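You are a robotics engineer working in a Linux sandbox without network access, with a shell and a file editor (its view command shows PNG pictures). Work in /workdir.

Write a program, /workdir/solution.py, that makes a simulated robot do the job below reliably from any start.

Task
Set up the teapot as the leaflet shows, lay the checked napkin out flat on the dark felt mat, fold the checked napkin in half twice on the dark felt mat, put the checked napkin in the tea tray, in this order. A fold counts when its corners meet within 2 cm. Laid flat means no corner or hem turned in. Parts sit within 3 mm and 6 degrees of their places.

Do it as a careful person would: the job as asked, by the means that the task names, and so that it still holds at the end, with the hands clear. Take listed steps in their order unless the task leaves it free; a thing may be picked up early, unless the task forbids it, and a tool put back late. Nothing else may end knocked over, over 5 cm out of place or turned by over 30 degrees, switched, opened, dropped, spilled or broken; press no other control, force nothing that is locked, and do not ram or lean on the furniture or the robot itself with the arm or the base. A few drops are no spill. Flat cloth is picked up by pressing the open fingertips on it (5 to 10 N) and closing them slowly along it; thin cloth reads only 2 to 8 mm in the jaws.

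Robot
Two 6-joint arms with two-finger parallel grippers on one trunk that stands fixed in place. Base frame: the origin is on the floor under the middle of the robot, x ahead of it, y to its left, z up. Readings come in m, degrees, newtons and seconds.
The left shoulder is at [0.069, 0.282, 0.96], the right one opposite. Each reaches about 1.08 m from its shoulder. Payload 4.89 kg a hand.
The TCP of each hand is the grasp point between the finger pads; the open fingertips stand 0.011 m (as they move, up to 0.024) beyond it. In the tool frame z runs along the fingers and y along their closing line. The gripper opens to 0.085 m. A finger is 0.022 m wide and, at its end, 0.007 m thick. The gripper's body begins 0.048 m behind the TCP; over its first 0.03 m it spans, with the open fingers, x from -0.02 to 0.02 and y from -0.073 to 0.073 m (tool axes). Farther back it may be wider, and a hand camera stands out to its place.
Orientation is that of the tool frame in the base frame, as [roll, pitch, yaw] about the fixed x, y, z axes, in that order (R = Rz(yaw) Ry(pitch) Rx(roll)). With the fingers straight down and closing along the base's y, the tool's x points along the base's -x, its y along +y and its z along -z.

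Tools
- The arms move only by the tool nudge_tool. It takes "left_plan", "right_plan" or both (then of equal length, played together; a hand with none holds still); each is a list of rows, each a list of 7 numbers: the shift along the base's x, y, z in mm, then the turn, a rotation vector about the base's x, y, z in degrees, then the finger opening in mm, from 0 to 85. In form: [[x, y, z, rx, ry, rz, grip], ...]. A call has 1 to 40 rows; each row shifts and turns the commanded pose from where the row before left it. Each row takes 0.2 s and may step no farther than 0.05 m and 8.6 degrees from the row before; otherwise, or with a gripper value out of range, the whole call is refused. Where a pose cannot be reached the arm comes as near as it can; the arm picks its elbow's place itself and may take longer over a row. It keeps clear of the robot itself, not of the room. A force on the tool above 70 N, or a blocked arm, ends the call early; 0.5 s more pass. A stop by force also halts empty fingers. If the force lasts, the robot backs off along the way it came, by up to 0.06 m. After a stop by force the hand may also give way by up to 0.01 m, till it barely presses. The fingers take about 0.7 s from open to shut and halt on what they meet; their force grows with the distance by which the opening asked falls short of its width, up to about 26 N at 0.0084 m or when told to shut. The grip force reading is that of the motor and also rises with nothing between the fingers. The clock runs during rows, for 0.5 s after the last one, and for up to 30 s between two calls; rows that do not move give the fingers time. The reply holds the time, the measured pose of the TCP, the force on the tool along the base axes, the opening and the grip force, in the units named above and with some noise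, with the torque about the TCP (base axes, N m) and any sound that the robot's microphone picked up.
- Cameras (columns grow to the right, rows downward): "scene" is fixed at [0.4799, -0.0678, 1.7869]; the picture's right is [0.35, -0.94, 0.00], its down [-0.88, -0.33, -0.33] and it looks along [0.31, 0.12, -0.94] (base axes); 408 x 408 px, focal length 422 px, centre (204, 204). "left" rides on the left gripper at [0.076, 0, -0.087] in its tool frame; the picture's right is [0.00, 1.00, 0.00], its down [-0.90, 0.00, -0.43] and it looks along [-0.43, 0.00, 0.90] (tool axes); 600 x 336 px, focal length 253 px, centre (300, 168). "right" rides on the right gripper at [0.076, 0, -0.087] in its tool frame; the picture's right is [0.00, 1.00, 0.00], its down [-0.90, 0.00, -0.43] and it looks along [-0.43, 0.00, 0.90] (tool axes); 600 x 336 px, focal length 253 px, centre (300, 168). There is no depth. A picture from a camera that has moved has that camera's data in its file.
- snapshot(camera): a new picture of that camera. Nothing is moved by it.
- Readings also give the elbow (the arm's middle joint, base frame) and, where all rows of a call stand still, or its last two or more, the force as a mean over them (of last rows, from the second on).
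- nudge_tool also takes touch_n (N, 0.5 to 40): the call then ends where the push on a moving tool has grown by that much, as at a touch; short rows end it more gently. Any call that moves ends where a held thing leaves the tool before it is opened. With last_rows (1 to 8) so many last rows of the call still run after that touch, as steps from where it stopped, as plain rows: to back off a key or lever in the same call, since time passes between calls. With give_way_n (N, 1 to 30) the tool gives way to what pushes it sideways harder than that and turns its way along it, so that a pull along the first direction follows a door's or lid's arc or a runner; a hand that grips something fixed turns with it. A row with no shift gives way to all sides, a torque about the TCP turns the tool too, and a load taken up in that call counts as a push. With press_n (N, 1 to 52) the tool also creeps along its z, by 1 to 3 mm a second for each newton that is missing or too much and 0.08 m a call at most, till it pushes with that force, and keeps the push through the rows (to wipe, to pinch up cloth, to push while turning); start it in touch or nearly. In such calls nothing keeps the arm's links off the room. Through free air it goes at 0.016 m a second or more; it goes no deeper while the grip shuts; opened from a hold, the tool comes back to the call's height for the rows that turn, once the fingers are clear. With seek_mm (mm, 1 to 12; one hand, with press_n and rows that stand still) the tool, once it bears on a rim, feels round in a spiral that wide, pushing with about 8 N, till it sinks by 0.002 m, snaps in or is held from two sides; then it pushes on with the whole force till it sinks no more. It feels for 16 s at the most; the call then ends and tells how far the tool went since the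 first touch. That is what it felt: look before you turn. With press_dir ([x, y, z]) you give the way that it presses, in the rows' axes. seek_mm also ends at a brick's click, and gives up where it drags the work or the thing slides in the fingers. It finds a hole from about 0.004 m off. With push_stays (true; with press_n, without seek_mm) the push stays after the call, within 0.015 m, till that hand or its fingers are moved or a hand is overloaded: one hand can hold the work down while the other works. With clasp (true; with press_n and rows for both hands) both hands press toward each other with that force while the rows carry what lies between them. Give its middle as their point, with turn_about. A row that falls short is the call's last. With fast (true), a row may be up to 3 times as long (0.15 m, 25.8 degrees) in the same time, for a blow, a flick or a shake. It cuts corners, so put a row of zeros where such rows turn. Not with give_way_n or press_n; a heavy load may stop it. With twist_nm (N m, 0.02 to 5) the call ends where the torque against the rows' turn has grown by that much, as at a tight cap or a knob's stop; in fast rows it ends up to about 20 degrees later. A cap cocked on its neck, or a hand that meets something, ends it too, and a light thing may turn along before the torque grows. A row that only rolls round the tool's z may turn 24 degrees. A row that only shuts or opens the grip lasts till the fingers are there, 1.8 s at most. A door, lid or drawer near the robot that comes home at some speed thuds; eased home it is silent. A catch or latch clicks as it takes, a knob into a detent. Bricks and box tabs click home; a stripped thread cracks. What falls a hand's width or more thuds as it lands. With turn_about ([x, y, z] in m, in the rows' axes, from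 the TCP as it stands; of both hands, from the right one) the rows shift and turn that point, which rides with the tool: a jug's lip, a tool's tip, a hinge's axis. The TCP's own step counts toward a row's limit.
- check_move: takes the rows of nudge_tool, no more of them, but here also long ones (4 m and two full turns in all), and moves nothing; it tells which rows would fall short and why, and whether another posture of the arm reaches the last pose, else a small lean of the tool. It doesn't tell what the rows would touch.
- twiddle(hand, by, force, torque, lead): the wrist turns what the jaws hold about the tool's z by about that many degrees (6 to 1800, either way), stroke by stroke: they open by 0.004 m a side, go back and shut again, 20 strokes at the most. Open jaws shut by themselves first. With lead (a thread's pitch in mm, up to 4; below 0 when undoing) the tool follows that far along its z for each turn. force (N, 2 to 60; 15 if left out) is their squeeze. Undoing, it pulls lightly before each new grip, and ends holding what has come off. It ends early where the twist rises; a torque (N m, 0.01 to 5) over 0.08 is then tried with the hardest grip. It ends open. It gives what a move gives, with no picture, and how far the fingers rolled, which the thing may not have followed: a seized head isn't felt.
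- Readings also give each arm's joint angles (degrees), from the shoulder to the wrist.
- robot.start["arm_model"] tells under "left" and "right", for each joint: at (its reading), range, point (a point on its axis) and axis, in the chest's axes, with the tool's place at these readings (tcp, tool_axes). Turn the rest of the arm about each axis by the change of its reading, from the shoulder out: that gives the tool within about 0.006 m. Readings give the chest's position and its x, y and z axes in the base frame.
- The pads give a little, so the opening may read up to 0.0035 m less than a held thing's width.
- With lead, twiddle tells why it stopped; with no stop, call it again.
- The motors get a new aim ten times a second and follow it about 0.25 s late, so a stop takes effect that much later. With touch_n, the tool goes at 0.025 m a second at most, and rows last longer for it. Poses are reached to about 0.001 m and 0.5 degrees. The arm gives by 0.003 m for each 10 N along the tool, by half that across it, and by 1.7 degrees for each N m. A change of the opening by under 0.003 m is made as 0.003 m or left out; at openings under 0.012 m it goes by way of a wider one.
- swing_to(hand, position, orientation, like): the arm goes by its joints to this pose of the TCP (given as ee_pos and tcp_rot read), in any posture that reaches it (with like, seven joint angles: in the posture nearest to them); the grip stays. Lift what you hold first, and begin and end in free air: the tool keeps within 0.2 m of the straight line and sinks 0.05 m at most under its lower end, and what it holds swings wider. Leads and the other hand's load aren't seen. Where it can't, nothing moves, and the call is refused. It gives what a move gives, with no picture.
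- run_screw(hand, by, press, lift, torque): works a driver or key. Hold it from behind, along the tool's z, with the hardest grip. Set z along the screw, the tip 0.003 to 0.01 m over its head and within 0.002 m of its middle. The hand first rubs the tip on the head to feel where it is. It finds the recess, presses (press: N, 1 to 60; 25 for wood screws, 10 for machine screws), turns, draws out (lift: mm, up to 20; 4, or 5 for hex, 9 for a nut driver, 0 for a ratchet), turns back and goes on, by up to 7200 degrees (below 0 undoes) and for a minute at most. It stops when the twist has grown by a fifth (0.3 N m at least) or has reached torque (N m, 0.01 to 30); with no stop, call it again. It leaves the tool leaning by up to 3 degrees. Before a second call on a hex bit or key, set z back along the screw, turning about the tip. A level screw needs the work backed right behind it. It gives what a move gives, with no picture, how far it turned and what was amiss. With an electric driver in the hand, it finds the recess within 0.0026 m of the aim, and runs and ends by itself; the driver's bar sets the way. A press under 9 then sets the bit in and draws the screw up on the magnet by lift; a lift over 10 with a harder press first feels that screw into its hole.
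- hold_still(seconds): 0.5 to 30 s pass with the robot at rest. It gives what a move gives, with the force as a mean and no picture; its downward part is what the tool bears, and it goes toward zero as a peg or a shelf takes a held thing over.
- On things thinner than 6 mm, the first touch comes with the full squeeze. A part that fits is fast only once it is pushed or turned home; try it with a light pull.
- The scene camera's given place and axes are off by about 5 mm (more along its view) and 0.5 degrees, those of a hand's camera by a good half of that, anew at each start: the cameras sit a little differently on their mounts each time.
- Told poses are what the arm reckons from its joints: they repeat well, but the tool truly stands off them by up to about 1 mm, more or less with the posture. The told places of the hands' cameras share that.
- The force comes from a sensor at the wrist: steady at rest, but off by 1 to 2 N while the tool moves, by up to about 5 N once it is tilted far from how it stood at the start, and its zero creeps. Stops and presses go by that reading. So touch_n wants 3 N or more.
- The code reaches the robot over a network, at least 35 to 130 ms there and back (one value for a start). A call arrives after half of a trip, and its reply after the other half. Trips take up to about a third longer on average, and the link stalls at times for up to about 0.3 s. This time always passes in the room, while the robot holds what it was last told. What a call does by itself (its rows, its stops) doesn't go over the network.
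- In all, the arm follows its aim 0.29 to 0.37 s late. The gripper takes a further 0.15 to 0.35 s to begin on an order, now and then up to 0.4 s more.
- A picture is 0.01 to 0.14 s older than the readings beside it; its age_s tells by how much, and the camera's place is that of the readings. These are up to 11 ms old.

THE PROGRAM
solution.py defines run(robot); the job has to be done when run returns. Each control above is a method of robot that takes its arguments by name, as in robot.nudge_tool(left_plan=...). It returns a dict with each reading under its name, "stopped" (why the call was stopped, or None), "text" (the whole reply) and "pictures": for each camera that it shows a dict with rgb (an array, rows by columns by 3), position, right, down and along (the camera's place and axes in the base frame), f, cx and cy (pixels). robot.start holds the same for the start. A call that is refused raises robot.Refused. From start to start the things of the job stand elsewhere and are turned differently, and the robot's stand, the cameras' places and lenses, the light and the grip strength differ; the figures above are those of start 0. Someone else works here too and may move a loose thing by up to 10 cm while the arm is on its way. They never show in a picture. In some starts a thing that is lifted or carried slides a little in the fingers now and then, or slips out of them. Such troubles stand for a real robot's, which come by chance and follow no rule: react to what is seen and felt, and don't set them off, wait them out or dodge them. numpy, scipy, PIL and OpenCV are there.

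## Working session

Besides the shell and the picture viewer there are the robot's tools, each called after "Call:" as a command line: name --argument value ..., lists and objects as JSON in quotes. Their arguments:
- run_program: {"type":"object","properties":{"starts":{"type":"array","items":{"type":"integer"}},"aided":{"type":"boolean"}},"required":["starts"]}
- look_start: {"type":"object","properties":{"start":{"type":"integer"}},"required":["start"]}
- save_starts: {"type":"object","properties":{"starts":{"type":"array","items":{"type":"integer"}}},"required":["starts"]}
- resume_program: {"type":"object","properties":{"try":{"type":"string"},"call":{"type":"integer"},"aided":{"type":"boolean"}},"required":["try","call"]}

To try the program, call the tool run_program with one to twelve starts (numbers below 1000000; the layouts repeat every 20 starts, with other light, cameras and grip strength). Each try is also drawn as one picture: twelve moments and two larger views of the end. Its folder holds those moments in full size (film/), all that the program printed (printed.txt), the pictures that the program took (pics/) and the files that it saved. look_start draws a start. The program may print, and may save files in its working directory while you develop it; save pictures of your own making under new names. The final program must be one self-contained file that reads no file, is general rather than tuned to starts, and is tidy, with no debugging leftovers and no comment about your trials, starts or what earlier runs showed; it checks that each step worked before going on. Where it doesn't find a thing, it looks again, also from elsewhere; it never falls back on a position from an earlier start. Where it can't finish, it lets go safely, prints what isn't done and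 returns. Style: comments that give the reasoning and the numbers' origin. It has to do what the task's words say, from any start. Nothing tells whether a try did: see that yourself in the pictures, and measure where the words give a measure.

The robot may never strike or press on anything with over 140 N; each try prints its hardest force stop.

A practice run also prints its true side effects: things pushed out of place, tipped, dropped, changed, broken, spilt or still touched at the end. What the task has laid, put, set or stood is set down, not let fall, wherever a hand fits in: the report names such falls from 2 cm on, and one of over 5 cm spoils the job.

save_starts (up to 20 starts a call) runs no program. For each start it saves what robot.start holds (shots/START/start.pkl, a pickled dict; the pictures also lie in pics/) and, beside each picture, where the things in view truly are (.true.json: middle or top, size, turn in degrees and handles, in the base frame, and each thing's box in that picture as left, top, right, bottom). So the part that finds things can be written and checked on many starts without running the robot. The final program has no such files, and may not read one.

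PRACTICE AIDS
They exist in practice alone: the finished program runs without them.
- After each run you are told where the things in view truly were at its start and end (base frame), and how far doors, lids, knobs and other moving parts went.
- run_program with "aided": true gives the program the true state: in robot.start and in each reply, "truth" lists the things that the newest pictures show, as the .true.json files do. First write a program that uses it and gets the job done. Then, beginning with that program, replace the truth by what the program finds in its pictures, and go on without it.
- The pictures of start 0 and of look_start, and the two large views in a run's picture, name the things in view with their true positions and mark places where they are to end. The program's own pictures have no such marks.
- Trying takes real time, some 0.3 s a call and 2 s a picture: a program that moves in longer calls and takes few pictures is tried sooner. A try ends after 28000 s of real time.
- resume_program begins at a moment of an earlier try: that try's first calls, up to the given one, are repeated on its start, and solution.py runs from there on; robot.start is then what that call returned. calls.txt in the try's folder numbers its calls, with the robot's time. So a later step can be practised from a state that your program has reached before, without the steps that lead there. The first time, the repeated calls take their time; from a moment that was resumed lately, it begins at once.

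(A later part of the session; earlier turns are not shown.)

```bash
cd /workdir/dev; cat p5_sheet.py; cat nipx.py; cat e8.py dbg.py e11.py cy.py mk.sh
```

```text
# ---------------------------------------------------------------- seeing the napkin
# Measured on the napkin lying flat: a 278 mm square with seven stripes each way, 12 mm wide.
# The outer stripes run 14 mm from two neighbouring hems and 25 mm from the other two.

NAPKIN = 278 * MM
PITCH = NAPKIN / 7
MARGINS = (14.3, 25.5)


class Corner:
    """A point of the outline; `inward` halves its angle. `score` (up to 1) tells how well the
    stripes there fit a true corner."""

    def __init__(self, p, inward, score=0.0):
        self.p, self.inward, self.score = p, inward, score

    @property
    def true(self):
        return self.score > 0.75


def corner_patterns(steps):
    """How red a corner is along its two hems, for each pair of margins and small errors in them."""
    def stripes(margin):
        return ramp(np.abs(wrap(steps - margin, PITCH / MM)), 8, 4)

    patterns = []
    for a, b, off_a, off_b in itertools.product(MARGINS, MARGINS, (-2.5, 0, 2.5), (-2.5, 0, 2.5)):
        pattern = np.add.outer(stripes(a + off_a), stripes(b + off_b)).ravel()
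        patterns.append(unit(pattern - pattern.mean()))
    return np.array(patterns)


class Sheet:
    """The napkin in one picture, redrawn in 1 mm cells as seen from straight above."""

    STEPS = np.arange(3, 37, 1.5)
    PATTERNS = corner_patterns(STEPS)

    def __init__(self, view, low, high, z):
        self.view, self.low, self.z = view, np.array(low[:2]), z
        x, y = np.meshgrid(np.arange(low[0], high[0], MM), np.arange(low[1], high[1], MM), indexing="ij")
        self.grid = np.dstack([x, y])
        pixels = view.pixel(np.dstack([x, y, np.full(x.shape, z)]))
        # Tints (red, blue) against the felt: cream (0.06, -0.13), stripe (0.22, -0.14), table
        # (-0.14, -0.18), tray (0.21, -0.35). Glare washes them out, but only the cloth glares in red.
        red, blue = view.tint()
        fit = np.maximum(ramp(red - blue, 0.07, 0.19) * ramp(blue, -0.29, -0.21),
                         ramp(view.smooth[..., 0], 215, 235) * ramp(blue, -0.2, -0.12) * ramp(red, -0.08, -0.03))
        blind = cv2.dilate(view.hidden().astype(np.uint8), np.ones((5, 5)))
        self.blind = view.sample(blind, pixels) > 0
        self.red = np.clip(view.sample(red.astype(np.float32), pixels), 0.06, 0.4)
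        cloth = (view.sample(fit.astype(np.float32), pixels) > 0.5) & ~self.blind
        cloth = ndimage.binary_fill_holes(ndimage.binary_closing(ndimage.binary_opening(cloth), iterations=2))
        labels, count = ndimage.label(cloth)
        # Only the napkin has both cream and deep red in it.
        cream, crossings = (np.bincount(labels[part], minlength=count + 2)[1:] for part in (self.red < 0.12, self.red > 0.3))
        likeness = np.minimum(cream / 10, crossings)
        self.found = likeness.max() > 60
        self.mask = labels == likeness.argmax() + 1
        if self.found:
            line = max(cv2.findContours(self.mask.astype(np.uint8), cv2.RETR_EXTERNAL, cv2.CHAIN_APPROX_NONE)[0], key=len)
            run = np.r_[0, np.cumsum(np.linalg.norm(np.diff(line[:, 0], axis=0), axis=1))]
            cells = line[np.searchsorted(run, np.arange(run[-1])), 0, ::-1]  # one for each millimetre
            self.outline = self.sharpened(ndimage.gaussian_filter1d(self.points(cells), 1.0, axis=0, mode="wrap"))
            self.middle = self.points(np.argwhere(self.mask)).mean(0)
            self.share = cv2.contourArea(self.outline[:, :2].astype(np.float32)) / NAPKIN ** 2
            unseen = ndimage.binary_dilation(np.pad(self.blind[1:-1, 1:-1], 1, constant_values=True), iterations=3)
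            self.cut = unseen[tuple(cells.T)]

    def points(self, cells):
        return np.c_[self.low + cells * MM, np.full(len(cells), self.z)]

    def sharpened(self, line):
        """Blur spreads the bright cloth's tint by a pixel or two; its edge is where the colour changes fastest."""
        outward = unit(np.cross(np.roll(line, -4, 0) - np.roll(line, 4, 0), UP))
        outward *= np.sign(((line - line.mean(0)) * outward).sum())
        steps = np.arange(-6, 3.1, 0.5) * MM
        colours = self.view.sample(self.view.smooth, self.view.pixel(line[:, None] + steps[:, None] * outward[:, None]))
        slope = ndimage.uniform_filter1d(np.linalg.norm(colours[:, 4:] - colours[:, :-4], axis=2), 7, axis=0, mode="wrap")
        return line + ndimage.uniform_filter1d(steps[2:-2][slope.argmax(1)], 7, mode="wrap")[:, None] * outward

    def values(self, image, points):
        return ndimage.map_coordinates(image.astype(np.float32), ((points[..., :2] - self.low) / MM).T, order=1).T

    def hems_meet(self, index, start, end):
        """Where the outline would come to a point if it ran on as it does from `start` to `end` mm
        before and after this index, and the two hems' directions from there."""
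        sides = [self.outline.take(index + way * np.arange(start, end), axis=0, mode="wrap") for way in (-1, 1)]
        hems = [unit(side[-4:].mean(0) - side[:4].mean(0)) for side in sides]
        back_to_tip = np.linalg.lstsq(np.c_[hems[0], -hems[1]], sides[1].mean(0) - sides[0].mean(0), rcond=None)[0]
        return sides[0].mean(0) + back_to_tip[0] * hems[0], hems

    def tip(self, corner):
        """Where this corner of an open napkin ends, if it lies flat."""
        return self.hems_meet(np.linalg.norm(self.outline - corner.p, axis=1).argmin(), 35, 90)[0]

    def bluntness(self, corner):
        """How much of the tip is missing there."""
        tip = self.tip(corner)
        return max(((tip - self.outline) @ unit(tip - self.middle)).min(), 0)

    def pointed(self):
        """Whether an open napkin shows all four tips. Blur and curl take up to 8 mm off one."""
        return max(map(self.bluntness, self.square())) < 8.5 * MM

    def corner(self, index):
        """The outline at this index, taken for a corner."""
        point = self.outline[index]
        near = np.argwhere(self.mask & (np.linalg.norm(self.grid - point[:2], axis=2) < 35 * MM))
        best = Corner(point, unit(self.points(near).mean(0) - point))
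        for length in (16, 28):  # a hem may soon vanish under another layer
            tip, hems = self.hems_meet(index, 4, length)
            if abs(hems[0] @ hems[1]) > 0.45:
                continue
            patch = tip + MM * (self.STEPS[:, None, None] * hems[0] + self.STEPS[None, :, None] * hems[1])
            red = (self.values(self.red, patch) * self.values(self.mask, patch)).ravel()
            score = (self.PATTERNS @ unit(red - red.mean())).max() - 20 * max(apart(tip, point) - 3 * MM, 0)
            if score > max(best.score, 0.5):
                best = Corner(tip, unit(hems[0] + hems[1]), score)
        return best

    def corners(self):
        """The outline's sharp outward bends, the likeliest true corner first."""
        back, ahead = (unit(np.roll(self.outline, way, 0) - self.outline) for way in (18, -18))
        sharp = (back * ahead).sum(1)
        peaks = (sharp == ndimage.maximum_filter1d(sharp, 21, mode="wrap")) & (sharp > -0.7)
        peaks &= self.values(self.mask, self.outline + 4 * MM * unit(back + ahead)) > 0.5
        peaks &= ~ndimage.maximum_filter1d(self.cut, 25, mode="wrap")
        return sorted(map(self.corner, np.flatnonzero(peaks)), key=lambda corner: -corner.score)

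    def extreme(self, measure):
        """The corner at which `measure`, one value for each point of the outline, is greatest."""
        blunt = self.corner(int(measure.argmax()))
        return max([blunt, *(corner for corner in self.corners() if apart(corner.p, blunt.p) < 15 * MM)],
                   key=lambda corner: corner.score)

    def square(self):
        """The four corners of a napkin that lies more or less open: near left, near right, far left, far right."""
        yaw = wrap(self.box()[0].yaw, 90)
        return [self.extreme(self.outline @ toward(yaw + turn)) for turn in (135, -135, 45, -45)]

    def box(self):
        """The tightest rectangle round the outline: its frame, with x along the shorter side,
        and its half sides."""
        middle, sides, angle = cv2.minAreaRect((self.outline[:, :2] / MM).astype(np.float32))
        return upright(at(np.array(middle) * MM, self.z), angle + 90 * (sides[0] > sides[1])), np.sort(sides) * MM / 2

    def stripes(self, origin, yaw):
        """How far from `origin` the stripes run, toward `yaw` and to the left of that, give or take
        whole pitches; and how clear they are there: 0.33 to 0.37 on smooth cloth."""
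        steps = np.arange(10, 86, 1.5) * MM
        grid = np.stack(np.meshgrid(steps, steps, 0, indexing="ij"), -1)[:, :, 0]
        window = np.sqrt(np.outer(*[np.hanning(len(steps))] * 2))
        waves = []
        for turn in range(-12, 13, 2):
            red = self.values(self.red, upright(origin, yaw + turn).out(grid))
            red = (red - np.average(red, weights=window)) * window
            waves.append([red.sum(1), red.sum(0)] @ np.exp(2j * np.pi * steps / PITCH) / np.linalg.norm(red) / len(steps))
        best = max(waves, key=lambda wave: np.abs(wave).sum())
        return np.angle(best) / (2 * np.pi) * PITCH % PITCH, np.abs(best).min()

    def margins(self):
        """How far the outer stripes of an open napkin run from its right and from its far hem."""
        frame = upright(self.middle, wrap(self.box()[0].yaw, 90) + 90)
        found = self.stripes(frame.out((-1.5 * PITCH, -1.5 * PITCH, 0)), frame.yaw)[0]  # two pitches in from that corner
        note("margins", found / MM)
        return np.where(found < np.mean(MARGINS) * MM, *MARGINS) * MM

    def shortfall(self, outward, margins):
        """How far the top layer of a twice folded napkin ends short of the others, at the corner
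        that points about `outward`. Cream does not show on cream, so it goes by the stripes."""
        yaw = outward + wrap(self.box()[0].yaw - outward + 45, 90)
        reach = self.outline @ toward(yaw)
        near = self.outline[reach > reach.max() - 0.025]
        tip = at(sum(way * (near @ way).max() for way in (toward(yaw - 45), toward(yaw + 45))), self.z)
        found, clearness = self.stripes(tip, yaw + 135)
        short = (found - margins + 8 * MM) % PITCH - 8 * MM
        note("short", short / MM, clearness)
        return np.linalg.norm(np.maximum(short, 0)) if clearness > 0.28 else np.inf
def side_view(n, y):
    L = n.left
    L.set_grip(85)
    n.table.travel(L, tool((n.edge_x + 0.02, y, n.mat.p[2] + 0.055), -90, 42))
def both(rig, label):
    _seen[0] += 1
    a = rig.robot.snapshot(camera="left"); b = rig.robot.snapshot(camera="right")
    ia = a["pictures"]["left"]["rgb"][::-1, ::-1, ::-1]; ib = b["pictures"]["right"]["rgb"][::-1, ::-1, ::-1]
    ia = cv2.resize(np.ascontiguousarray(ia[40:200, 200:400]), None, fx=2.5, fy=2.5, interpolation=cv2.INTER_CUBIC)
    ib = cv2.resize(np.ascontiguousarray(ib[36:, 150:450]), (400, 400))
    cv2.imwrite("%02d_%s.png" % (_seen[0], label), np.hstack([ia, ib]))
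    t = truth_of(b).get("checked napkin") or truth_of(a).get("checked napkin")
    K = np.array(t["own_corners"])
    print(_seen[0], label, "w %.1f" % rig.right.opening, "top", t["top_z"], (K * 1000).round().astype(int).tolist(), "D", (np.linalg.norm(K[:, None] - K, axis=2).max() * 1000).round(), rig.right.force)
class Edge:
    def __init__(self, n, sheet, y=0.02):
        self.n, self.hand = n, n.right
        frame = upright(sheet.box()[0].p, wrap(sheet.box()[0].yaw, 90))
        xs, ys, _ = frame.into(sheet.outline).T
        edge = xs[np.abs(ys - y) < 0.012].min()
        self.frame = upright(at(frame.out((edge, y, 0)), n.table.level[self.hand]), frame.yaw)
        n.edge_x = self.frame.p[0]
    def pose(self, x, z, span, tilt):
        t = np.radians(tilt)
        z = z + 7 * max(np.sin(t), 0)
        return tips_at(self.frame.out(np.array([x + span / 2 * np.cos(t), 0, z + span / 2 * np.sin(t)]) * MM), span, self.frame.yaw - 90, 0, tilt)
    def start(self, x, span, tilt):
        h = self.hand; pose = self.pose(x, 0, span, tilt)
        h.set_grip(span); self.n.table.travel(h, pose.raised(0.05)); h.go(pose.raised(4 * MM), speed=0.08, rest=1)
        self.n.press([h], 6)
        print("touch", (h.pose.p - pose.p) / MM)
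        self.frame = self.frame.raised(h.pose.p[2] - pose.p[2])
        self.now = np.array([x, 0, span, tilt], float)
    def trace(self, *stops, step=3, **opt):
        rows = []; last = self.pose(*self.now)
        for stop in stops:
            stop = np.array(stop, float); d = np.abs(stop - self.now)
            count = int(np.ceil(max(np.hypot(d[0], d[1]) / step, d[2] / 4.5, d[3] / 5, 1)))
            for s in np.arange(1, count + 1) / count:
                q = self.now + s * (stop - self.now); pose = self.pose(*q)
                rows.append([*(pose.p - last.p) / MM, *turn_of(pose.R @ last.R.T), q[2]]); last = pose
            self.now = stop
        self.hand.grip = self.now[2]
        self.n.rig.nudge({self.hand: rows + [[0] * 6 + [self.now[2]]]}, **opt)

PRESS = lambda f: dict(press_n=f, press_dir=[0, 0, -1])
def prepare(robot, run, y=0.02):
    table, rig, L, R, n = begin(robot, run)
    n.feel(R)
    sheet = n.look(n.mat.p - (0, 0.04, 0), 0.29)
    e = Edge(n, sheet, y)
    table.park(L)
    side_view(n, e.frame.p[1] - y + 0.13)
    return table, rig, L, R, n, e
def prestroke(n, sheet, by):
    R = n.right
    frame = upright(sheet.box()[0].p, wrap(sheet.box()[0].yaw, 90))
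    pose = n.pinch_pose(R, frame.out((0.025, 0, 0)), frame.yaw, 60)
    R.set_grip(60); n.table.travel(R, pose.raised(0.05))
    n.drag({R: pose.raised(4 * MM)}, {R: by * MM * frame.R[:, 0]}, 3)
class TimeUp(Exception): pass
_nudge = Rig.nudge
LIMIT = 1100
def _limited(self, plans, **o):
    if self.reading["time_s"] > LIMIT: raise TimeUp()
    return _nudge(self, plans, **o)
Rig.nudge = _limited
def run(robot):
    import traceback
    rig = Rig(robot); table = Table(rig)
    try:
        table.survey()
        TeaSet(table).set_up()
        save_state(table)
        print("TEA DONE", rig.reading["time_s"])
        Napkin(table).finish()
        print("ALL DONE", rig.reading["time_s"])
        table.park()
    except (Stuck, TimeUp) as e:
        print("STUCK", repr(e))
    except Exception:
        print(traceback.format_exc())


np.set_printoptions(suppress=True, precision=4, linewidth=200)
def truth_of(reply):
    out = {}
    for t in reply.get("truth") or []:
        out.setdefault(t["name"] + ("_top" if "top" in t else ""), t)
    return out
def shot(rig, cam, name):
    r = rig.robot.snapshot(camera=cam)
    cv2.imwrite(f"{name}.png", r["pictures"][cam]["rgb"][:, :, ::-1])
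    import pickle
    r["last"] = {k: v for k, v in rig.reading.items() if k != "pictures"}
    pickle.dump(r, open(f"{name}.pkl", "wb"))
    return r
def state(hand, label=""):
    r = hand.rig.reading
    n = hand.name
    print(label, n, "p", hand.pose.p, "F", r[n + "_contact_force"], "T", r[n + "_ft_torque"], "w %.1f" % hand.opening, "gf", r[n + "_gripper_force"], r.get("stopped"), "t", r["time_s"])
def note(*words):
    def f(w):
        if isinstance(w, (float, np.floating)): return round(float(w), 3)
        if isinstance(w, tuple): return " ".join(str(f(x)) for x in w)
        return w
    print(*[f(w) for w in words])
def save_state(table, name="state.pkl"):
    import pickle
    rig = table.rig
    pickle.dump(dict(start=rig.robot.start if not hasattr(rig, "start0") else rig.start0, cast=rig.cast,
                     hands={h.name: (h.mount.p, h.mount.R, h.cast, table.level[h], h.grip) for h in rig.hands},
                     place={t.name: (p.p, p.R) for t, p in table.place.items()}, shift=table.scene_shift, front=table.front), open(name, "wb"))
def load_state(robot, path):
    import pickle
    d = pickle.load(open(path, "rb"))
    class Stub: start = d["start"]
    rig = Rig(Stub); rig.robot = robot; rig.start0 = d["start"]; rig.cast = d["cast"]
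    rig.reading = robot.hold_still(seconds=0.5)
    table = Table(rig)
    for h in rig.hands:
        p, R, h.cast, table.level[h], h.grip = d["hands"][h.name]; h.mount = Pose(p, R)
    things = {t.name: t for t in (MAT, TRAY, WARMER, *PARTS)}
    table.place.update({things[n]: Pose(*v) for n, v in d["place"].items()})
    table.scene_shift, table.front = d["shift"], d["front"]
    return table
def nap(rig, label, cam="scene"):
    r = shot(rig, cam, label)
    t = truth_of(r).get("checked napkin")
    print(label, None if t is None else {k: v for k, v in t.items() if k not in ("name", "box", "corners")})
    return t
_seen = [0]
_RIG = []
_snap0 = Hand.picture
def _picture(self):
    r = self.rig.robot.snapshot(camera=self.name); _RIG[:] = [r, self.rig]
    return r["pictures"][self.name]
Hand.picture = _picture
def seen(label, sh):
    import pickle
    _seen[0] += 1; name = "%02d%s" % (_seen[0], label)
    r, rig = _RIG
    t = truth_of(r).get("checked napkin")
    v = sh.view; c = sh.middle if sh.found and label != "close" else at(sh.low + np.array(sh.mask.shape) * MM / 2, sh.z)
    half = 200 if label != "close" else 100; sc = 200 / half
    s = np.arange(-half, half, 1 / sc) * MM
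    X, Y = np.meshgrid(-s, -s, indexing="ij")
    im = v.sample(v.rgb, v.pixel(np.dstack([c[0] + X, c[1] + Y, 0 * X + sh.z])))[:, :, ::-1].copy()
    def px(q): return (int((c[1] - q[1] + half * MM) / MM * sc), int((c[0] - q[0] + half * MM) / MM * sc))
    if sh.found:
        for p, cut in zip(sh.outline[::3], sh.cut[::3]): cv2.circle(im, px(p), 0, (0, 0, 255) if cut else (255, 255, 0), -1)
        for k in sh.corners():
            col = (0, 255, 0) if k.true else (0, 255, 255)
            cv2.line(im, px(k.p), px(k.p - 0.015 * k.inward), col, 2 if k.true else 1)
            if k.score > 0.4: cv2.putText(im, "%d" % (k.score * 100), px(k.p - 0.02 * k.inward + (0, 0.015, 0)), 0, 0.45, col, 1)
    if t and "own_corners" in t:
        K = np.array(t["own_corners"])
        for k, p in enumerate(K):
            q = v.on_level(v.pixel(p), sh.z); cv2.circle(im, px(q), 7, (255, 0, 0), 1); cv2.putText(im, str(k), px(q + (-0.012, -0.008, 0)), 0, 0.4, (255, 0, 0), 1)
        D = np.linalg.norm(K[:, None] - K, axis=2) / MM
        print(name, "t", rig.reading["time_s"], "open", t["lies_open"], "top", t["top_z"], "K", (K * 1000).round().astype(int).tolist(), "near", np.sort(D, 1)[:, 1].max().round(), "all", D.max().round())
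    cv2.imwrite(name + ".png", im)
    pickle.dump(dict(rgb=v.rgb, f=v.f, c=v.centre, cam=(v.camera.p, v.camera.R), grip=None if v.gripper is None else (v.gripper.p, v.gripper.R), opening=v.opening, cast=v.cast, low=sh.low, shape=sh.mask.shape, z=sh.z, t=t), open(name + ".pkl", "wb"))

def snap(label, *cams):
    rig = _RIG[1]
    for cam in cams or ("scene",):
        _seen[0] += 1; name = "%02d%s" % (_seen[0], label)
        r = rig.robot.snapshot(camera=cam)
        im = r["pictures"][cam]["rgb"][:, :, ::-1]
        if cam == "scene": im = cv2.resize(im[90:330, 70:310], (400, 400), interpolation=cv2.INTER_CUBIC)
        else: im = im[::-1, ::-1][:, 100:500]
        cv2.imwrite(name + ".png", im)
        t = truth_of(r).get("checked napkin")
        if t and "own_corners" in t and cam == (cams or ("scene",))[0]:
            print(name, "t", rig.reading["time_s"], "open", t["lies_open"], "K", (np.array(t["own_corners"]) * 1000).round().astype(int).tolist(), "tips", [(tips(h) * 1000).round().astype(int).tolist() for h in rig.hands], "w", [round(h.opening, 1) for h in rig.hands])
import builtins, sys
_log = open("log.txt", "w") if __name__ != "lib" and "lib" not in sys.modules else sys.stdout
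def print(*a, **k):
    builtins.print(*a, file=_log, flush=True)
    if a and str(a[0]).startswith(("TEA DONE", "ALL DONE", "STUCK", "starting on", "Traceback")): builtins.print(*a)
RUN = "075_start55"
def run(robot):
    import traceback
    try:
        table, rig, L, R, n = begin(robot, RUN)
        n.feel(R); n.margins = np.array([14.3, 14.3]) * MM
        sheet = n.look(n.mat.p - (0, 0.04, 0), 0.29, R)
        for (x, y, dx, dy) in (0.025, -0.062, 0.012, 0), (0.025, -0.062, 0.012, 0.003), (0.03, 0.0, 0.01, 0):
            print("box", sheet.box()[1] * 2); sheet.shortfall(45, n.margins)
            frame = upright(sheet.box()[0].p, wrap(sheet.box()[0].yaw, 90))
            a, b = frame.out((x, y, 0)), frame.out((x + dx, y + dy, 0))
            R.set_grip(0); table.travel(R, n.along(R, (a, b))[0].raised(0.05))
            n.stroke({R: (a, b)})
            sheet = n.look(sheet.middle, 0.29, R)
        print("box", sheet.box()[1] * 2); sheet.shortfall(45, n.margins)
    except Exception:
        print(traceback.format_exc())
def begin(robot, run):
    table = load_state(robot, "/workdir/runs/%s/state.pkl" % run); rig = table.rig
    for h in rig.hands: h.grip = min(85, round(h.opening)) if h.opening > 6 else 0
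    _RIG[:] = [None, rig]
    return table, rig, rig.left, rig.right, Napkin(table)
def K(rig):
    return np.array(truth_of(rig.robot.snapshot(camera="scene"))["checked napkin"]["own_corners"])
#!/bin/bash
# mk.sh extra.py ... : solution.py = parts + extras
cd /workdir/dev
cat p[0-9]_*.py "$@" > ../solution.py
python -m py_compile ../solution.py && wc -l ../solution.py
```

```bash
cd /workdir/dev; cat p3_table.py p4_tea.py
```

```text
# ---------------------------------------------------------------- what stands where

PARTS = (GLASS, TEALIGHT, CROSS, POT, INFUSER, LID)  # in the leaflet's order


def note(*words):
    print(*words)


class Table:
    """Knows where things stand, finds them again, and moves the hands safely among them."""

    def __init__(self, rig):
        self.rig = rig
        self.place = {}                      # thing -> its pose when last seen
        self.level = {}                      # hand -> height of the felt as that arm reckons it
        self.scene_shift = np.zeros(3)       # what the scene camera's findings are off by
        self.front = 0.0                     # x of the table's near edge

    # -- surveying

    def parked(self, hand):
        """Beside and in front of the table, out of the scene camera's sight lines."""
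        return tool((hand.base[0] + 0.36, hand.base[1] + hand.side * 0.03, hand.base[2] + 0.05))

    def park(self, *hands):
        for hand in hands or self.rig.hands:
            if np.linalg.norm(hand.pose.p - self.parked(hand).p) > 0.02:
                self.travel(hand, self.parked(hand))

    def scene(self):
        view = self.rig.scene()
        view.camera = view.camera.moved(self.scene_shift)
        return view

    def survey(self):
        """Calibrates the cameras and finds mat, tray, warmer and the loose parts."""
        rig = self.rig
        rig.go({hand: [self.parked(hand)] for hand in rig.hands})
        view = self.scene()
        found = MAT.candidates(view, (0.5, -0.6), (1.1, 0.6), TABLE + MAT_THICK * MM, 1)
        if not found or found[0][1] < 0.3:
            raise Stuck("the felt mat is not to be seen")
        rough = MAT.fit(view, found[0][0], (10, 10, 0, 0, 0, 5))[0]
        rig.cast = colour_cast(view, rough)
        for hand in rig.hands:
            self.place[MAT] = self.calibrate(hand, rough)
        self.scene_shift = at(self.place[MAT].p - rough.p, 0)
        self.front = self.place[MAT].p[0] - (MAT_HALF + 35) * MM
        view = self.scene()
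        middle = self.place[MAT].p
        found = TRAY.candidates(view, middle - (0.3, 0.7, 0), middle + (0.3, 0.7, 0), TABLE, 1)
        if not found or found[0][1] < 0.3:
            raise Stuck("the tea tray is not to be seen")
        self.place[TRAY] = TRAY.fit(view, found[0][0], (10, 10, 0, 0, 0, 5))[0]
        for thing in (WARMER, *PARTS):
            self.spot(thing, view)

    def calibrate(self, hand, mat):
        """Looks at the mat from two sides: the fingers tell the camera's mount, the mat's
        edges (a 36 cm square) its place and height, the felt the colour cast."""
        pictures = [self.rig.robot.start["pictures"][hand.name]]
        for yaw, back, lean in ((-20, 0.12, 0), (-50, 0.17, 15)):
            hand.go(tool(mat.p - back * toward(hand.side * yaw) + 0.24 * UP, hand.side * yaw, lean), rest=1)
            pictures.append(hand.picture())
        hand.go(self.parked(hand))
        mount, share = camera_on_tool(pictures)
        if share > 0.5:
            hand.mount = mount
        views = [hand.view(picture) for picture in pictures[1:]]
        # The scene camera may be 2 cm off, and the tray's edge runs that near the mat's.
        fits = [max((MAT.fit(view, mat.moved(shift), (15, 15, 5, 0, 0, 3), reaches=(12, 8, 4, 2, 1.5, 1.5))
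                     for shift in shifts_within(18, 18, 0, step=18)), key=lambda fit: fit[1])[0] for view in views]
        mat = upright(np.mean([fit.p for fit in fits], axis=0), fits[0].yaw)
        hand.cast = colour_cast(views[0], mat)
        self.level[hand] = mat.p[2]
        note("cal", hand.name, share, mount.p - CAMERA.p, [f.p for f in fits], hand.cast)
        return mat

    def ground(self, xy, hand=None):
        """Height of what lies under xy: felt, tray or bare table."""
        felt = self.level[hand or self.rig.right]
        if np.all(np.abs(self.place[TRAY].into(at(xy, 0))[:2]) < TRAY_INSIDE * MM):
            return felt + (TRAY_FLOOR - MAT_THICK) * MM
        if np.all(np.abs(self.place[MAT].into(at(xy, 0))[:2]) < MAT_HALF * MM):
            return felt
        return felt - MAT_THICK * MM

    def spot(self, thing, view):
        """Looks for a thing in a scene picture, first where it last was. Tells whether it was found."""
        middle, last = self.place[MAT].p, self.place.get(thing)
        # Wood is as warm as amber glass, and the leaflet's drawings are as blue as the warmer.
        least = 0.7 if thing is GLASS else 0.45
        if last:
            for pose, score in thing.candidates(view, last.p - 0.008, last.p + 0.008, middle[2], 1):
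                if score > least and abs(wrap(pose.yaw - last.yaw, 90 if thing is CROSS else 180)) * thing.turns < 10:
                    return True
        for pose, score in thing.candidates(view, middle - (0.25, 0.65, 0), middle + (0.25, 0.6, 0), middle[2], 8):
            if score > least and (thing is not WARMER or self.ground(pose.p) > self.ground(middle)):
                self.place[thing] = upright(at(pose.p, self.ground(pose.p)), pose.yaw)
                return True
        return False

    def others(self, thing):
        return [(other, pose) for other, pose in self.place.items() if other is not thing and other.solid.any()]

    def measure(self, thing, view, near, radius, z=None):
        """The thing's exact pose in a hand's picture, searched within `radius` of `near`, or None."""
        best, best_share = None, 0.55
        for rough, score in thing.candidates(view, near - radius, near + radius, near[2] if z is None else z, 3):
            if score < 0.2 or best_share > 0.75:
                break
            for flip in (0, 180) if thing is POT else (0,):  # from afar, spout and handle look alike
                pose, share = thing.fit(view, upright(rough.p, rough.yaw + flip), (5, 5, 2, 3, 3, 5 * thing.turns),
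                                        self.others(thing), reaches=(6, 4, 2.5, 1.5, 1.5))
                if share > best_share:
                    best, best_share = pose, share
        note("measure", thing.name, None if best is None else (best.p, best.yaw, best.tilt), best_share)
        return best

    def refit(self, thing, view, poses):
        """The exact pose of a thing that stands about as one of the poses does, or None."""
        pose, share = thing.seek(view, poses, (2, 2, 2, 3, 3, 3 * thing.turns), self.others(thing))
        note("refit", thing.name, (pose.p - poses[0].p) / MM, turn_of(pose.R @ poses[0].R.T), share)
        return pose if share > 0.45 else None

    def search(self, thing):
        """Looks the table over with the hands' cameras for a part that the scene camera does not show."""
        middle = self.place[MAT].p
        for hand, aside in ((self.rig.right, 0.0), (self.rig.right, -0.28), (self.rig.left, 0.12), (self.rig.left, 0.35)):
            for ahead in (-0.1, 0.08):
                spot = middle + (ahead, aside, 0)
                self.travel(hand, tool(spot + (-0.05, 0, 0.17), 0, 5))
                view = hand.view()
                pose = self.measure(thing, view, spot, 0.2, self.ground(spot, hand))
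                if pose:
                    self.place[thing] = pose
                    return
            self.park(hand)
        raise Stuck(f"the {thing.name} is not to be found")

    # -- keeping clear

    def posts(self, skip=()):
        return np.concatenate([thing.posts_at(pose) for thing, pose in self.place.items() if thing not in skip])

    def clearance(self, points, posts):
        """Least distance from the points to the posts, or to the leaflet that leans back
        from about 8 cm behind the mat."""
        middle = self.place[MAT].p
        leaflet = middle[0] + (MAT_HALF + 70) * MM + 0.4 * (points[:, 2] - middle[2]) - points[:, 0]
        low, high = points.min(0) - 0.1, points.max(0) + 0.1
        posts = posts[np.all((posts[:, :2] > low[:2]) & (posts[:, :2] < high[:2]), axis=1)]
        gaps = np.maximum(np.linalg.norm(points[:, None, :2] - posts[:, :2], axis=2) - posts[:, 2],
                          points[:, None, 2] - posts[:, 3])
        return min(gaps.min(initial=0.1), leaflet.min())

    def route(self, start, via, goal, points, posts, margin):
        """Poses from start by way of `via` to goal, each raised as far as the posts ask, and those raises."""
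        run = np.cumsum([0, apart(start.p, via), apart(via, goal.p) + 1e-6])
        shares = np.linspace(0, 1, int(max(run[2] / 0.015, swept_angle(start, goal) / 6, abs(start.p[2] - goal.p[2]) / 0.02)) + 2)
        poses = between(start, goal, shares)
        raises = []
        for pose, share in zip(poses, shares):
            pose.p[:2] = [np.interp(share * run[2], run, corners) for corners in zip(start.p[:2], via, goal.p[:2])]
            spots = pose.out(points)
            near = posts[np.linalg.norm(posts[:, :2] - pose.p[:2], axis=1) < 0.2 + posts[:, 2]]
            over = np.linalg.norm(spots[:, None, :2] - near[:, :2], axis=2) < near[:, 2] + margin
            raises.append((near[:, 3] + 0.6 * margin - spots[:, 2:])[over].max(initial=0))
        # The arm rounds corners, so it climbs two steps early and not much steeper than 45 degrees.
        steps = np.abs(np.subtract.outer(*[np.arange(len(poses))] * 2))
        raises = (np.array(raises) - 0.02 * np.maximum(steps - 1, 0)).max(1)
        return [pose.raised(height) for pose, height in zip(poses, raises)], raises

    def travel(self, hand, goal, load=None, skip=(), land=True):
        """Goes to `goal` over or round what stands about; without `land` it stays above what is there.

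        A load (points in the tool frame) goes by the lowest way, so that it does not fall far
        if it slips, and slowly over things: stretching out at 0.1 m/s, the arm sags by up to 1 cm.
        Returns why the move stopped early, or None.
        """
        start, posts, points = hand.pose, self.posts(skip), gripper_points(hand.opening)
        vias, margin, speed = [start.p[:2]], 25 * MM, 0.22
        if load is not None:
            points, margin, speed = np.concatenate([points, load]), 22 * MM, 0.08
            middle, way = (start.p + goal.p) / 2, goal.p - start.p
            vias += [(middle + along * way + aside * unit(np.cross(UP, way)))[:2]
                     for along in (-0.5, -0.25, 0, 0.25, 0.5) for aside in (-0.18, -0.12, -0.06, 0.06, 0.12, 0.18)]

        def cost(route):
            poses, raises = route
            lengths = np.linalg.norm(np.diff([pose.p for pose in poses], axis=0), axis=1)
            beyond = min(pose.p[0] for pose in poses) < min(start.p[0], goal.p[0], self.front + 0.04) - 0.01
            return lengths @ (1 + (raises[1:] / 0.025) ** 2) + 10 * beyond + 10 * (not hand.reaches(*poses, spare=0))

        poses, raises = min((self.route(start, via, goal, points, posts, margin) for via in vias), key=cost)
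        legs = [[poses[0]]] * bool(raises[0] > 3 * MM) + [poses[1:]] + [[goal]] * bool(land and raises[-1] > 0)
        for leg in legs:
            stopped = hand.go(*leg, speed=0.05 if load is not None and raises.any() else speed)
            if stopped:
                return stopped
        return None


# ---------------------------------------------------------------- setting up the teapot

class Step:
    """One panel of the leaflet. Lengths in mm.

    on, seat: what the part goes on and how far above that its foot ends; entry: how far above
    the seat it first meets an edge; width: what the jaws read on it; tips: how far above its
    foot the lowest corner of the fingertips goes; lean: the most that the tool may lean at the
    seat; turns: the turns against the warmer that are right, if it is not round.
    """

    def __init__(self, on, seat, entry, width, tips, lean, turns=None):
        self.on, self.seat, self.entry, self.width = on, seat * MM, entry * MM, width
        self.tips, self.lean, self.turns = tips * MM, lean, turns


STEPS = {GLASS: Step(WARMER, seat=6, entry=3, width=46.8, tips=4.5, lean=20),
         TEALIGHT: Step(GLASS, seat=3, entry=10, width=38, tips=8, lean=20),
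         CROSS: Step(WARMER, seat=35.5, entry=8.5, width=4, tips=3, lean=25, turns=(0, 90, 180, 270)),
         POT: Step(WARMER, seat=49.5, entry=0.5, width=6.5, tips=70.5, lean=15, turns=(-90,)),
         INFUSER: Step(POT, seat=25.5, entry=50.5, width=55, tips=49.5, lean=25),
         LID: Step(INFUSER, seat=53, entry=7, width=17, tips=16.5, lean=25)}
PLAY = 16.0        # the jaws open this much wider than the part, mm
LOOK = 55 * MM     # a picture from this far back shows the whole part clear of the fingers
CARRY = 10 * MM    # how high things are carried where the way is free


class Grasp:
    """A way to take a part: the tool's pose in the part's frame."""

    def __init__(self, thing, pose, yaw, lean, side=0):
        step = STEPS[thing]
        self.thing, self.yaw, self.lean, self.side = thing, yaw, lean, side
        point = (step.tips + 11 * MM * abs(np.sin(np.radians(lean))) * (thing is not POT)) * UP
        if thing is CROSS:  # by one arm, clear of the two that cross it
            point = point - 22 * MM * toward(yaw) * (-1 if lean < 0 else 1)
        if thing is POT:  # the belly is wider than the jaws, so by the rim, one finger inside
            point = point + 26.3 * MM * side * toward(yaw + 90)
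        level = upright(pose.p, pose.yaw)
        self.tool = level.inverse() @ tips_at(pose.p + point, step.width, yaw, lean)

    def at(self, pose):
        return upright(pose.p, pose.yaw) @ self.tool

    def again(self, pose, planned):
        """The same grasp on the part as it was measured from close by."""
        turn = wrap(pose.yaw - planned.yaw, 90) if self.thing is CROSS else 0
        return Grasp(self.thing, pose, self.yaw + turn, self.lean, self.side)


def backed(pose, distance=LOOK):
    return pose.moved(-distance * pose.R[:, 2])


def about(pose):
    """The pose and those near it where a part may have caught on an edge."""
    return [pose.moved(shift) for shift in shifts_within(4.5, 4.5, 9, step=1.5) if shift[2] > -4 * MM]


def outline_points(thing):
    """Points round a thing's foot, for carrying it clear of others."""
    return np.concatenate([circle(r / MM, 0, 12 if r > 15 * MM else 4) + (x, y, 0) for x, y, r, _ in thing.posts])


class TeaSet:
    """Builds the set up in the leaflet's order. Only the right arm reaches the warmer."""

    def __init__(self, table):
        self.table, self.rig, self.place = table, table.rig, table.place
        self.seated = [WARMER]

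    def set_up(self):
        self.measure_warmer()
        for thing in PARTS:
            for _ in range(10):  # a part takes one move, or up to three with relays; the rest are second tries
                if self.move(*self.approach(thing)):
                    self.seated.append(thing)
                    break
            else:
                raise Stuck(f"the {thing.name} is not in its place")
        self.table.park()

    def overlook(self, point, aside=0):
< truncated lines 290-301 >
...ough = self.place[WARMER]
        for aside in (0, 25, -25):
            view = self.overlook(rough.p + 0.05 * UP, aside)
            found = self.table.measure(WARMER, view, rough.p, 0.03)
            if found:
                # The notches, found by trying them all round, say how the cross and the spout lie.
                points, tangents = segments(WARMER.bars, 3)
                turns = [upright(found.p, yaw) for yaw in np.arange(-45, 45, 1.0)]
                scores = [view.edge_strength(*view.normals(turn.out(points)[None], tangents @ turn.R.T), 0.7).mean()
                          for turn in turns]
                self.place[WARMER] = WARMER.fit(view, turns[int(np.argmax(scores))], (2, 2, 2, 0, 0, 1), reaches=(2, 1.5, 1.5))[0]
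                note("warmer", self.place[WARMER].p, self.place[WARMER].yaw, np.sort(scores)[[-1, -8]])
                return
        raise Stuck("the warmer is not to be made out")

    def seat(self, thing, turn=0.0):
        step = STEPS[thing]
        return upright(self.place[step.on].p + step.seat * UP, self.place[WARMER].yaw + turn)

    def sits(self, thing, pose):
        """Within 2 mm and 4 degrees, which leaves 1 mm and 2 degrees for the error of measuring.
        Heights are measured less well, but a part that has caught on an edge stands 3 mm higher or more."""
        seat, turns = self.seat(thing), STEPS[thing].turns
        askew = min(abs(wrap(pose.yaw - seat.yaw - turn)) for turn in turns) if turns else 0
        note("sits", thing.name, (pose.p - seat.p) / MM, askew, pose.tilt)
        return apart(pose.p, seat.p) < 2 * MM and -4 * MM < pose.p[2] - seat.p[2] < 2.5 * MM and max(askew, pose.tilt) < 4

    # -- planning

    def grasps(self, thing, hand, without=None):
        """The grasps that this hand reaches with room to spare, the best first."""
        pose = self.place[thing]
        step, azimuth = STEPS[thing], heading(pose.p - hand.base)
        yaws = wrap(pose.yaw + np.arange(0, 360, 90)) if thing is CROSS else wrap(azimuth + np.arange(-150, 151, 15))
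        points = gripper_points(step.width + PLAY)
        skip = [thing, without] + [other for other in self.seated if other is not WARMER or thing not in (GLASS, TEALIGHT)]
        posts, ground = self.table.posts(skip), self.table.ground(pose.p, hand)
        found = []
        for yaw, lean, side in itertools.product(yaws, range(0, 41, 5), (1, -1) if thing is POT else (0,)):
            # Leaning only serves the reach, so it is always away from the robot.
            lean *= 1 if abs(wrap(yaw - azimuth)) <= 90 else -1
            grasp = Grasp(thing, pose, yaw, lean, side)
            goal = grasp.at(pose)
            if hand.reaches(goal, goal.raised(0.02), backed(goal)) and abs(lean) <= (30 if thing is POT else 40):
                room = min(self.table.clearance(tool_pose.out(points), posts) for tool_pose in (goal, backed(goal, LOOK / 2)))
                if room > 3 * MM and goal.out(points[-27:])[:, 2].min() > ground + 10 * MM:
                    found.append((abs(lean) / 10 + abs(wrap(yaw - azimuth)) / 60 + 3 * ramp(room, 20 * MM, 0), grasp))
        return [grasp for _, grasp in sorted(found, key=lambda pair: pair[0])]

    def way_in(self, grasp):
        """The part's pose in its seat with which the right arm gets it there in this grasp, or None."""
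        hand, thing = self.rig.right, grasp.thing
        step = STEPS[thing]
        if abs(grasp.lean) > step.lean:
            return None
        turns = step.turns
        if turns is None:
            ahead = heading(self.seat(thing).p - hand.base) - yaw_and_swing(grasp.tool)[0] - self.place[WARMER].yaw
            turns = [ahead] if grasp.lean >= 0 else [ahead + 150, ahead - 150]
        for turn in turns:
            goal = grasp.at(self.seat(thing, turn))
            if hand.reaches(goal, goal.raised(step.entry + 0.01), goal.raised(0.035), spare=8 * MM):
                return self.seat(thing, turn)
        return None

    def relay(self, thing, wanted):
        """(hand, grasp, place): the shortest move of a part to a free place on the mat that `wanted` likes."""
        pose, posts, points = self.place[thing], self.table.posts([thing]), gripper_points(STEPS[thing].width + PLAY)
        options = [(hand, grasp) for hand in self.rig.hands for grasp in self.grasps(thing, hand)[:4]]
        steps = np.arange(-0.12, 0.121, 0.02)
        spots = [self.place[MAT].out((x, y, 0)) for x in steps for y in steps]
        for spot in sorted(spots, key=lambda spot: apart(spot, pose.p)) if options else ():
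            for turn in (0, 45, -45) if thing is POT else (0,):
                goal = upright(spot, pose.yaw + turn)
                if self.table.clearance(goal.out(outline_points(thing)), posts) < 20 * MM or not wanted(goal):
                    continue
                for hand, grasp in sorted(options, key=lambda option: abs(option[1].lean)):
                    goal = upright(at(spot, self.table.level[hand]), goal.yaw)
                    held = grasp.at(goal)
                    if hand.reaches(held, backed(held)) and self.table.clearance(held.out(points), posts) > 10 * MM:
                        return hand, grasp, goal
        return None

    def plan(self, thing):
        """The next move for this part: into its seat, else nearer, else a neighbour out of the way."""
        pose, right = self.place[thing], self.rig.right
        for grasp in self.grasps(thing, right):
            seat = self.way_in(grasp)
            if seat:
                return right, grasp, seat
        move = self.relay(thing, lambda goal: apart(goal.p, right.base) < 0.87 and apart(goal.p, pose.p) > 0.03)
        others = [other for other in PARTS if other is not thing and other in self.place and other not in self.seated]
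        for other in sorted(others, key=lambda other: apart(self.place[other].p, pose.p))[:2]:
            if move:
                break
            points = gripper_points(STEPS[thing].width + PLAY)
            needs = [grasp.at(pose).out(points) for hand in self.rig.hands for grasp in self.grasps(thing, hand, other)[:6]]
            move = self.relay(other, lambda goal: any(self.table.clearance(need, other.posts_at(goal)) > 15 * MM
                                                      for need in needs))
        if not move:
            raise Stuck(f"no hand gets at the {thing.name}")
        return move

    # -- doing

    def find_loose(self):
        """Finds the parts that are still to go in anew: someone may have moved them."""
        self.table.park()
        view = self.table.scene()
        for thing in PARTS:
            if thing not in self.seated and not self.on_warmer(thing) and not self.table.spot(thing, view):
                self.place.pop(thing, None)

    def on_warmer(self, thing):
        return thing in self.place and apart(self.place[thing].p, self.place[WARMER].p) < 0.04

    def approach(self, thing):
        """Plans the next move and brings the hand to where it sees the part lie as planned."""
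        for attempt in range(8):
            if not self.on_warmer(thing) and (attempt == 0 or thing not in self.place):
                self.find_loose()
            if thing not in self.place:
                self.table.search(thing)
            hand, grasp, goal = self.plan(thing)
            part, planned = grasp.thing, self.place[grasp.thing]
            self.table.park(*(other for other in self.rig.hands if other is not hand))
            hand.set_grip(STEPS[part].width + PLAY)
            self.table.travel(hand, backed(grasp.at(planned)))
            view = hand.view()
            if self.on_warmer(part):
                pose = self.table.refit(part, view, about(planned))
            else:
                pose = self.table.measure(part, view, planned.p, 0.025, self.table.ground(planned.p, hand))
            if pose is None:
                del self.place[part]
                self.place.pop(thing, None)
                continue
            self.place[part] = pose
            turn = wrap(pose.yaw - planned.yaw, 90 if part is CROSS else 360) * part.turns
            if apart(pose.p, planned.p) < 10 * MM and abs(turn) < 10:
                return hand, grasp.again(pose, planned), goal
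        raise Stuck(f"the {thing.name} is not to be found")

    def holds(self, hand, thing):
        """The pads give by up to 3.5 mm; empty jaws go on to 9 mm under the width, or shut."""
        width = STEPS[thing].width
        return max(width - 5, 1.5) < hand.opening < width + 4

    def let_go(self, hand, thing):
        hand.set_grip(STEPS[thing].width + 12)
        hand.go(backed(hand.pose, 0.02), speed=0.05)
        hand.go(backed(hand.pose, LOOK - 0.02), speed=0.1, rest=1)

    def in_hand(self, view, thing, held):
        """The part's pose in the tool frame; it shifts as the jaws close, and may slide or swing later.
        The jaws hide so much of the cross that it looks the same swung by 20 degrees. The pot
        hangs by one side of its rim, so it can also sag sideways."""
        swings = (0,) if thing is CROSS else (0, -5, 5, -10, 10, -15, 15, -20, 20)
        sags = (0, -3, 3, -6, 6, -9, 9) if thing is POT else (0,)
        grip = Pose((0, 0, tip_reach(view.opening) - 4 * MM))
        pose = self.table.refit(thing, view, [view.gripper @ grip @ Pose(shift, turned((sag, swing, 0))) @ grip.inverse() @ held
                                              for sag in sags for swing in swings for shift in shifts_within(9, 0, 9, step=1.5)])
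        return held if pose is None else view.gripper.inverse() @ pose

    def follow(self, view, thing, pose):
        """The warmer and the pot stand loose. Measures the upper one anew, past the part that is
        held at `pose`, and lets what sits on it shift along."""
        base = POT if POT in self.seated else WARMER
        old, spread = self.place[base], (2, 2, 0, 0, 0, 2 * (CROSS not in self.seated))  # the cross hides the notches
        others = [(other, self.place[other]) for other in self.seated if other is not base] + [(thing, pose)]
        poses = [upright(old.p + shift, old.yaw + turn * spread[5])
                 for turn in (0, -2, 2, -4, 4) for shift in shifts_within(15, 15, 0, step=1.5)]
        new, share = base.seek(view, poses, spread, others)
        if share < 0.55:
            for far, _ in base.candidates(view, old.p - 0.12, old.p + 0.12, old.p[2], 1):
                new, share = base.seek(view, [near.moved(far.p - old.p) for near in poses], spread, others)
        note("follow", base.name, (new.p - old.p) / MM, new.yaw - old.yaw, share)
        if share > 0.55 and (apart(new.p, old.p) > 0.8 * MM or abs(wrap(new.yaw - old.yaw)) > 0.6):  # else it is noise
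            for other in self.seated[self.seated.index(base):]:
                self.place[other] = new @ upright(old.p, old.yaw).inverse() @ self.place[other]

    def move(self, hand, grasp, goal):
        """Takes a part and puts it at `goal`. Tells whether it then sits in its seat."""
        thing, step = grasp.thing, STEPS[grasp.thing]
        into_seat = apart(goal.p, self.place[WARMER].p) < 0.02
        start = grasp.at(self.place[thing])
        hand.go(backed(start, 0.02), speed=0.1)
        hand.settle(backed(start, 0.02), within=0.5 * MM)
        if not hand.go(start, touch_n=5):
            hand.set_grip(step.width - 9)  # 9 mm short gives the full squeeze
        note("take", thing.name, hand.name, grasp.yaw, grasp.lean, hand.opening, self.rig.reading["stopped"])
        if not self.holds(hand, thing):
            self.let_go(hand, thing)
            return False

        # A steep grip on the pot's rim does not last, so on the mat the pot only skims the felt.
        lift = 3 * MM if thing is POT and not into_seat else CARRY
        hand.go(start.raised(lift), speed=0.04, rest=1)
        held = self.in_hand(hand.view(), thing, grasp.tool.inverse())
        over = grasp.at(goal).raised(lift)
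        self.table.travel(hand, over, held.out(outline_points(thing)), skip=[thing], land=not into_seat)
        if self.holds(hand, thing):
            if into_seat:
                held = self.insert(hand, thing, held, goal.yaw - self.place[WARMER].yaw)
            else:
                hand.go(over.raised(-lift - 3 * MM), speed=0.01, touch_n=4)
        arrived = self.holds(hand, thing)
        last = hand.pose @ held
        self.let_go(hand, thing)
        if arrived and not into_seat:
            self.place[thing] = upright(last.p, last.yaw)
            return False
        pose = self.on_seat(hand, thing, upright(last.p, last.yaw) if arrived else goal) if apart(last.p, goal.p) < 0.03 else None
        if pose is None:
            del self.place[thing]
            return False
        self.place[thing] = pose
        return into_seat and self.sits(thing, pose)

    def on_seat(self, hand, thing, near):
        """Measures a part that has just been let go at about this pose; None if it is not there."""
        if thing is POT:  # end on, as the hand sees it, spout and handle look much alike
            return self.table.measure(thing, self.overlook(near.p + 0.085 * UP), near.p, 0.03)
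        view = hand.view()
        return self.table.refit(thing, view, about(near)) or self.table.measure(thing, view, near.p, 0.03)

    def insert(self, hand, thing, held, turn):
        """Lowers the held part into its seat; where it meets an edge it tries a little to each side.
        Returns the part's pose in the tool frame."""
        step, gaps = STEPS[thing], {}
        for aside in (0, 0), (0, 0), (1.2, 0), (-1.2, 0), (0, 1.2), (0, -1.2), None:
            view = hand.view()
            held = self.in_hand(view, thing, held)
            self.follow(view, thing, view.gripper @ held)
            seat = self.seat(thing, turn).moved(at(aside or min(gaps, key=gaps.get), 0) * MM)
            # A part that has swung in the jaws is held level as far as the arm reaches; its seat does the rest.
            swing = turn_of(hand.pose.R @ held.R @ upright(seat.p, (hand.pose @ held).yaw).R.T)
            goals = [Pose(seat.p, turned(share * swing) @ seat.R) @ held.inverse() for share in (0, 0.25, 0.5, 0.75, 1)]
            goal = max(goals, key=lambda goal: min(hand.slack(goal), hand.slack(goal.raised(step.entry)), 4 * MM))
            above = goal.raised(step.entry + 4 * MM)
            hand.go(above.raised(max(0, hand.pose.p[2] - above.p[2])), above, speed=0.04)
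            hand.settle(above)
            hand.go(goal.raised(-3 * MM), speed=0.01, touch_n=4)
            gaps[aside] = hand.pose.p[2] - goal.p[2]
            note("insert", thing.name, "gap", gaps[aside] / MM, "tilt", (hand.pose @ held).tilt, "slack", hand.slack(above))
            # Heights are known to about 2 mm. The pot has no edge to meet.
            if gaps[aside] < np.clip(step.entry / 2, 2 * MM, 4.3 * MM) or thing is POT or not aside or not self.holds(hand, thing):
                return held
            hand.go(above, speed=0.03, rest=1)
```

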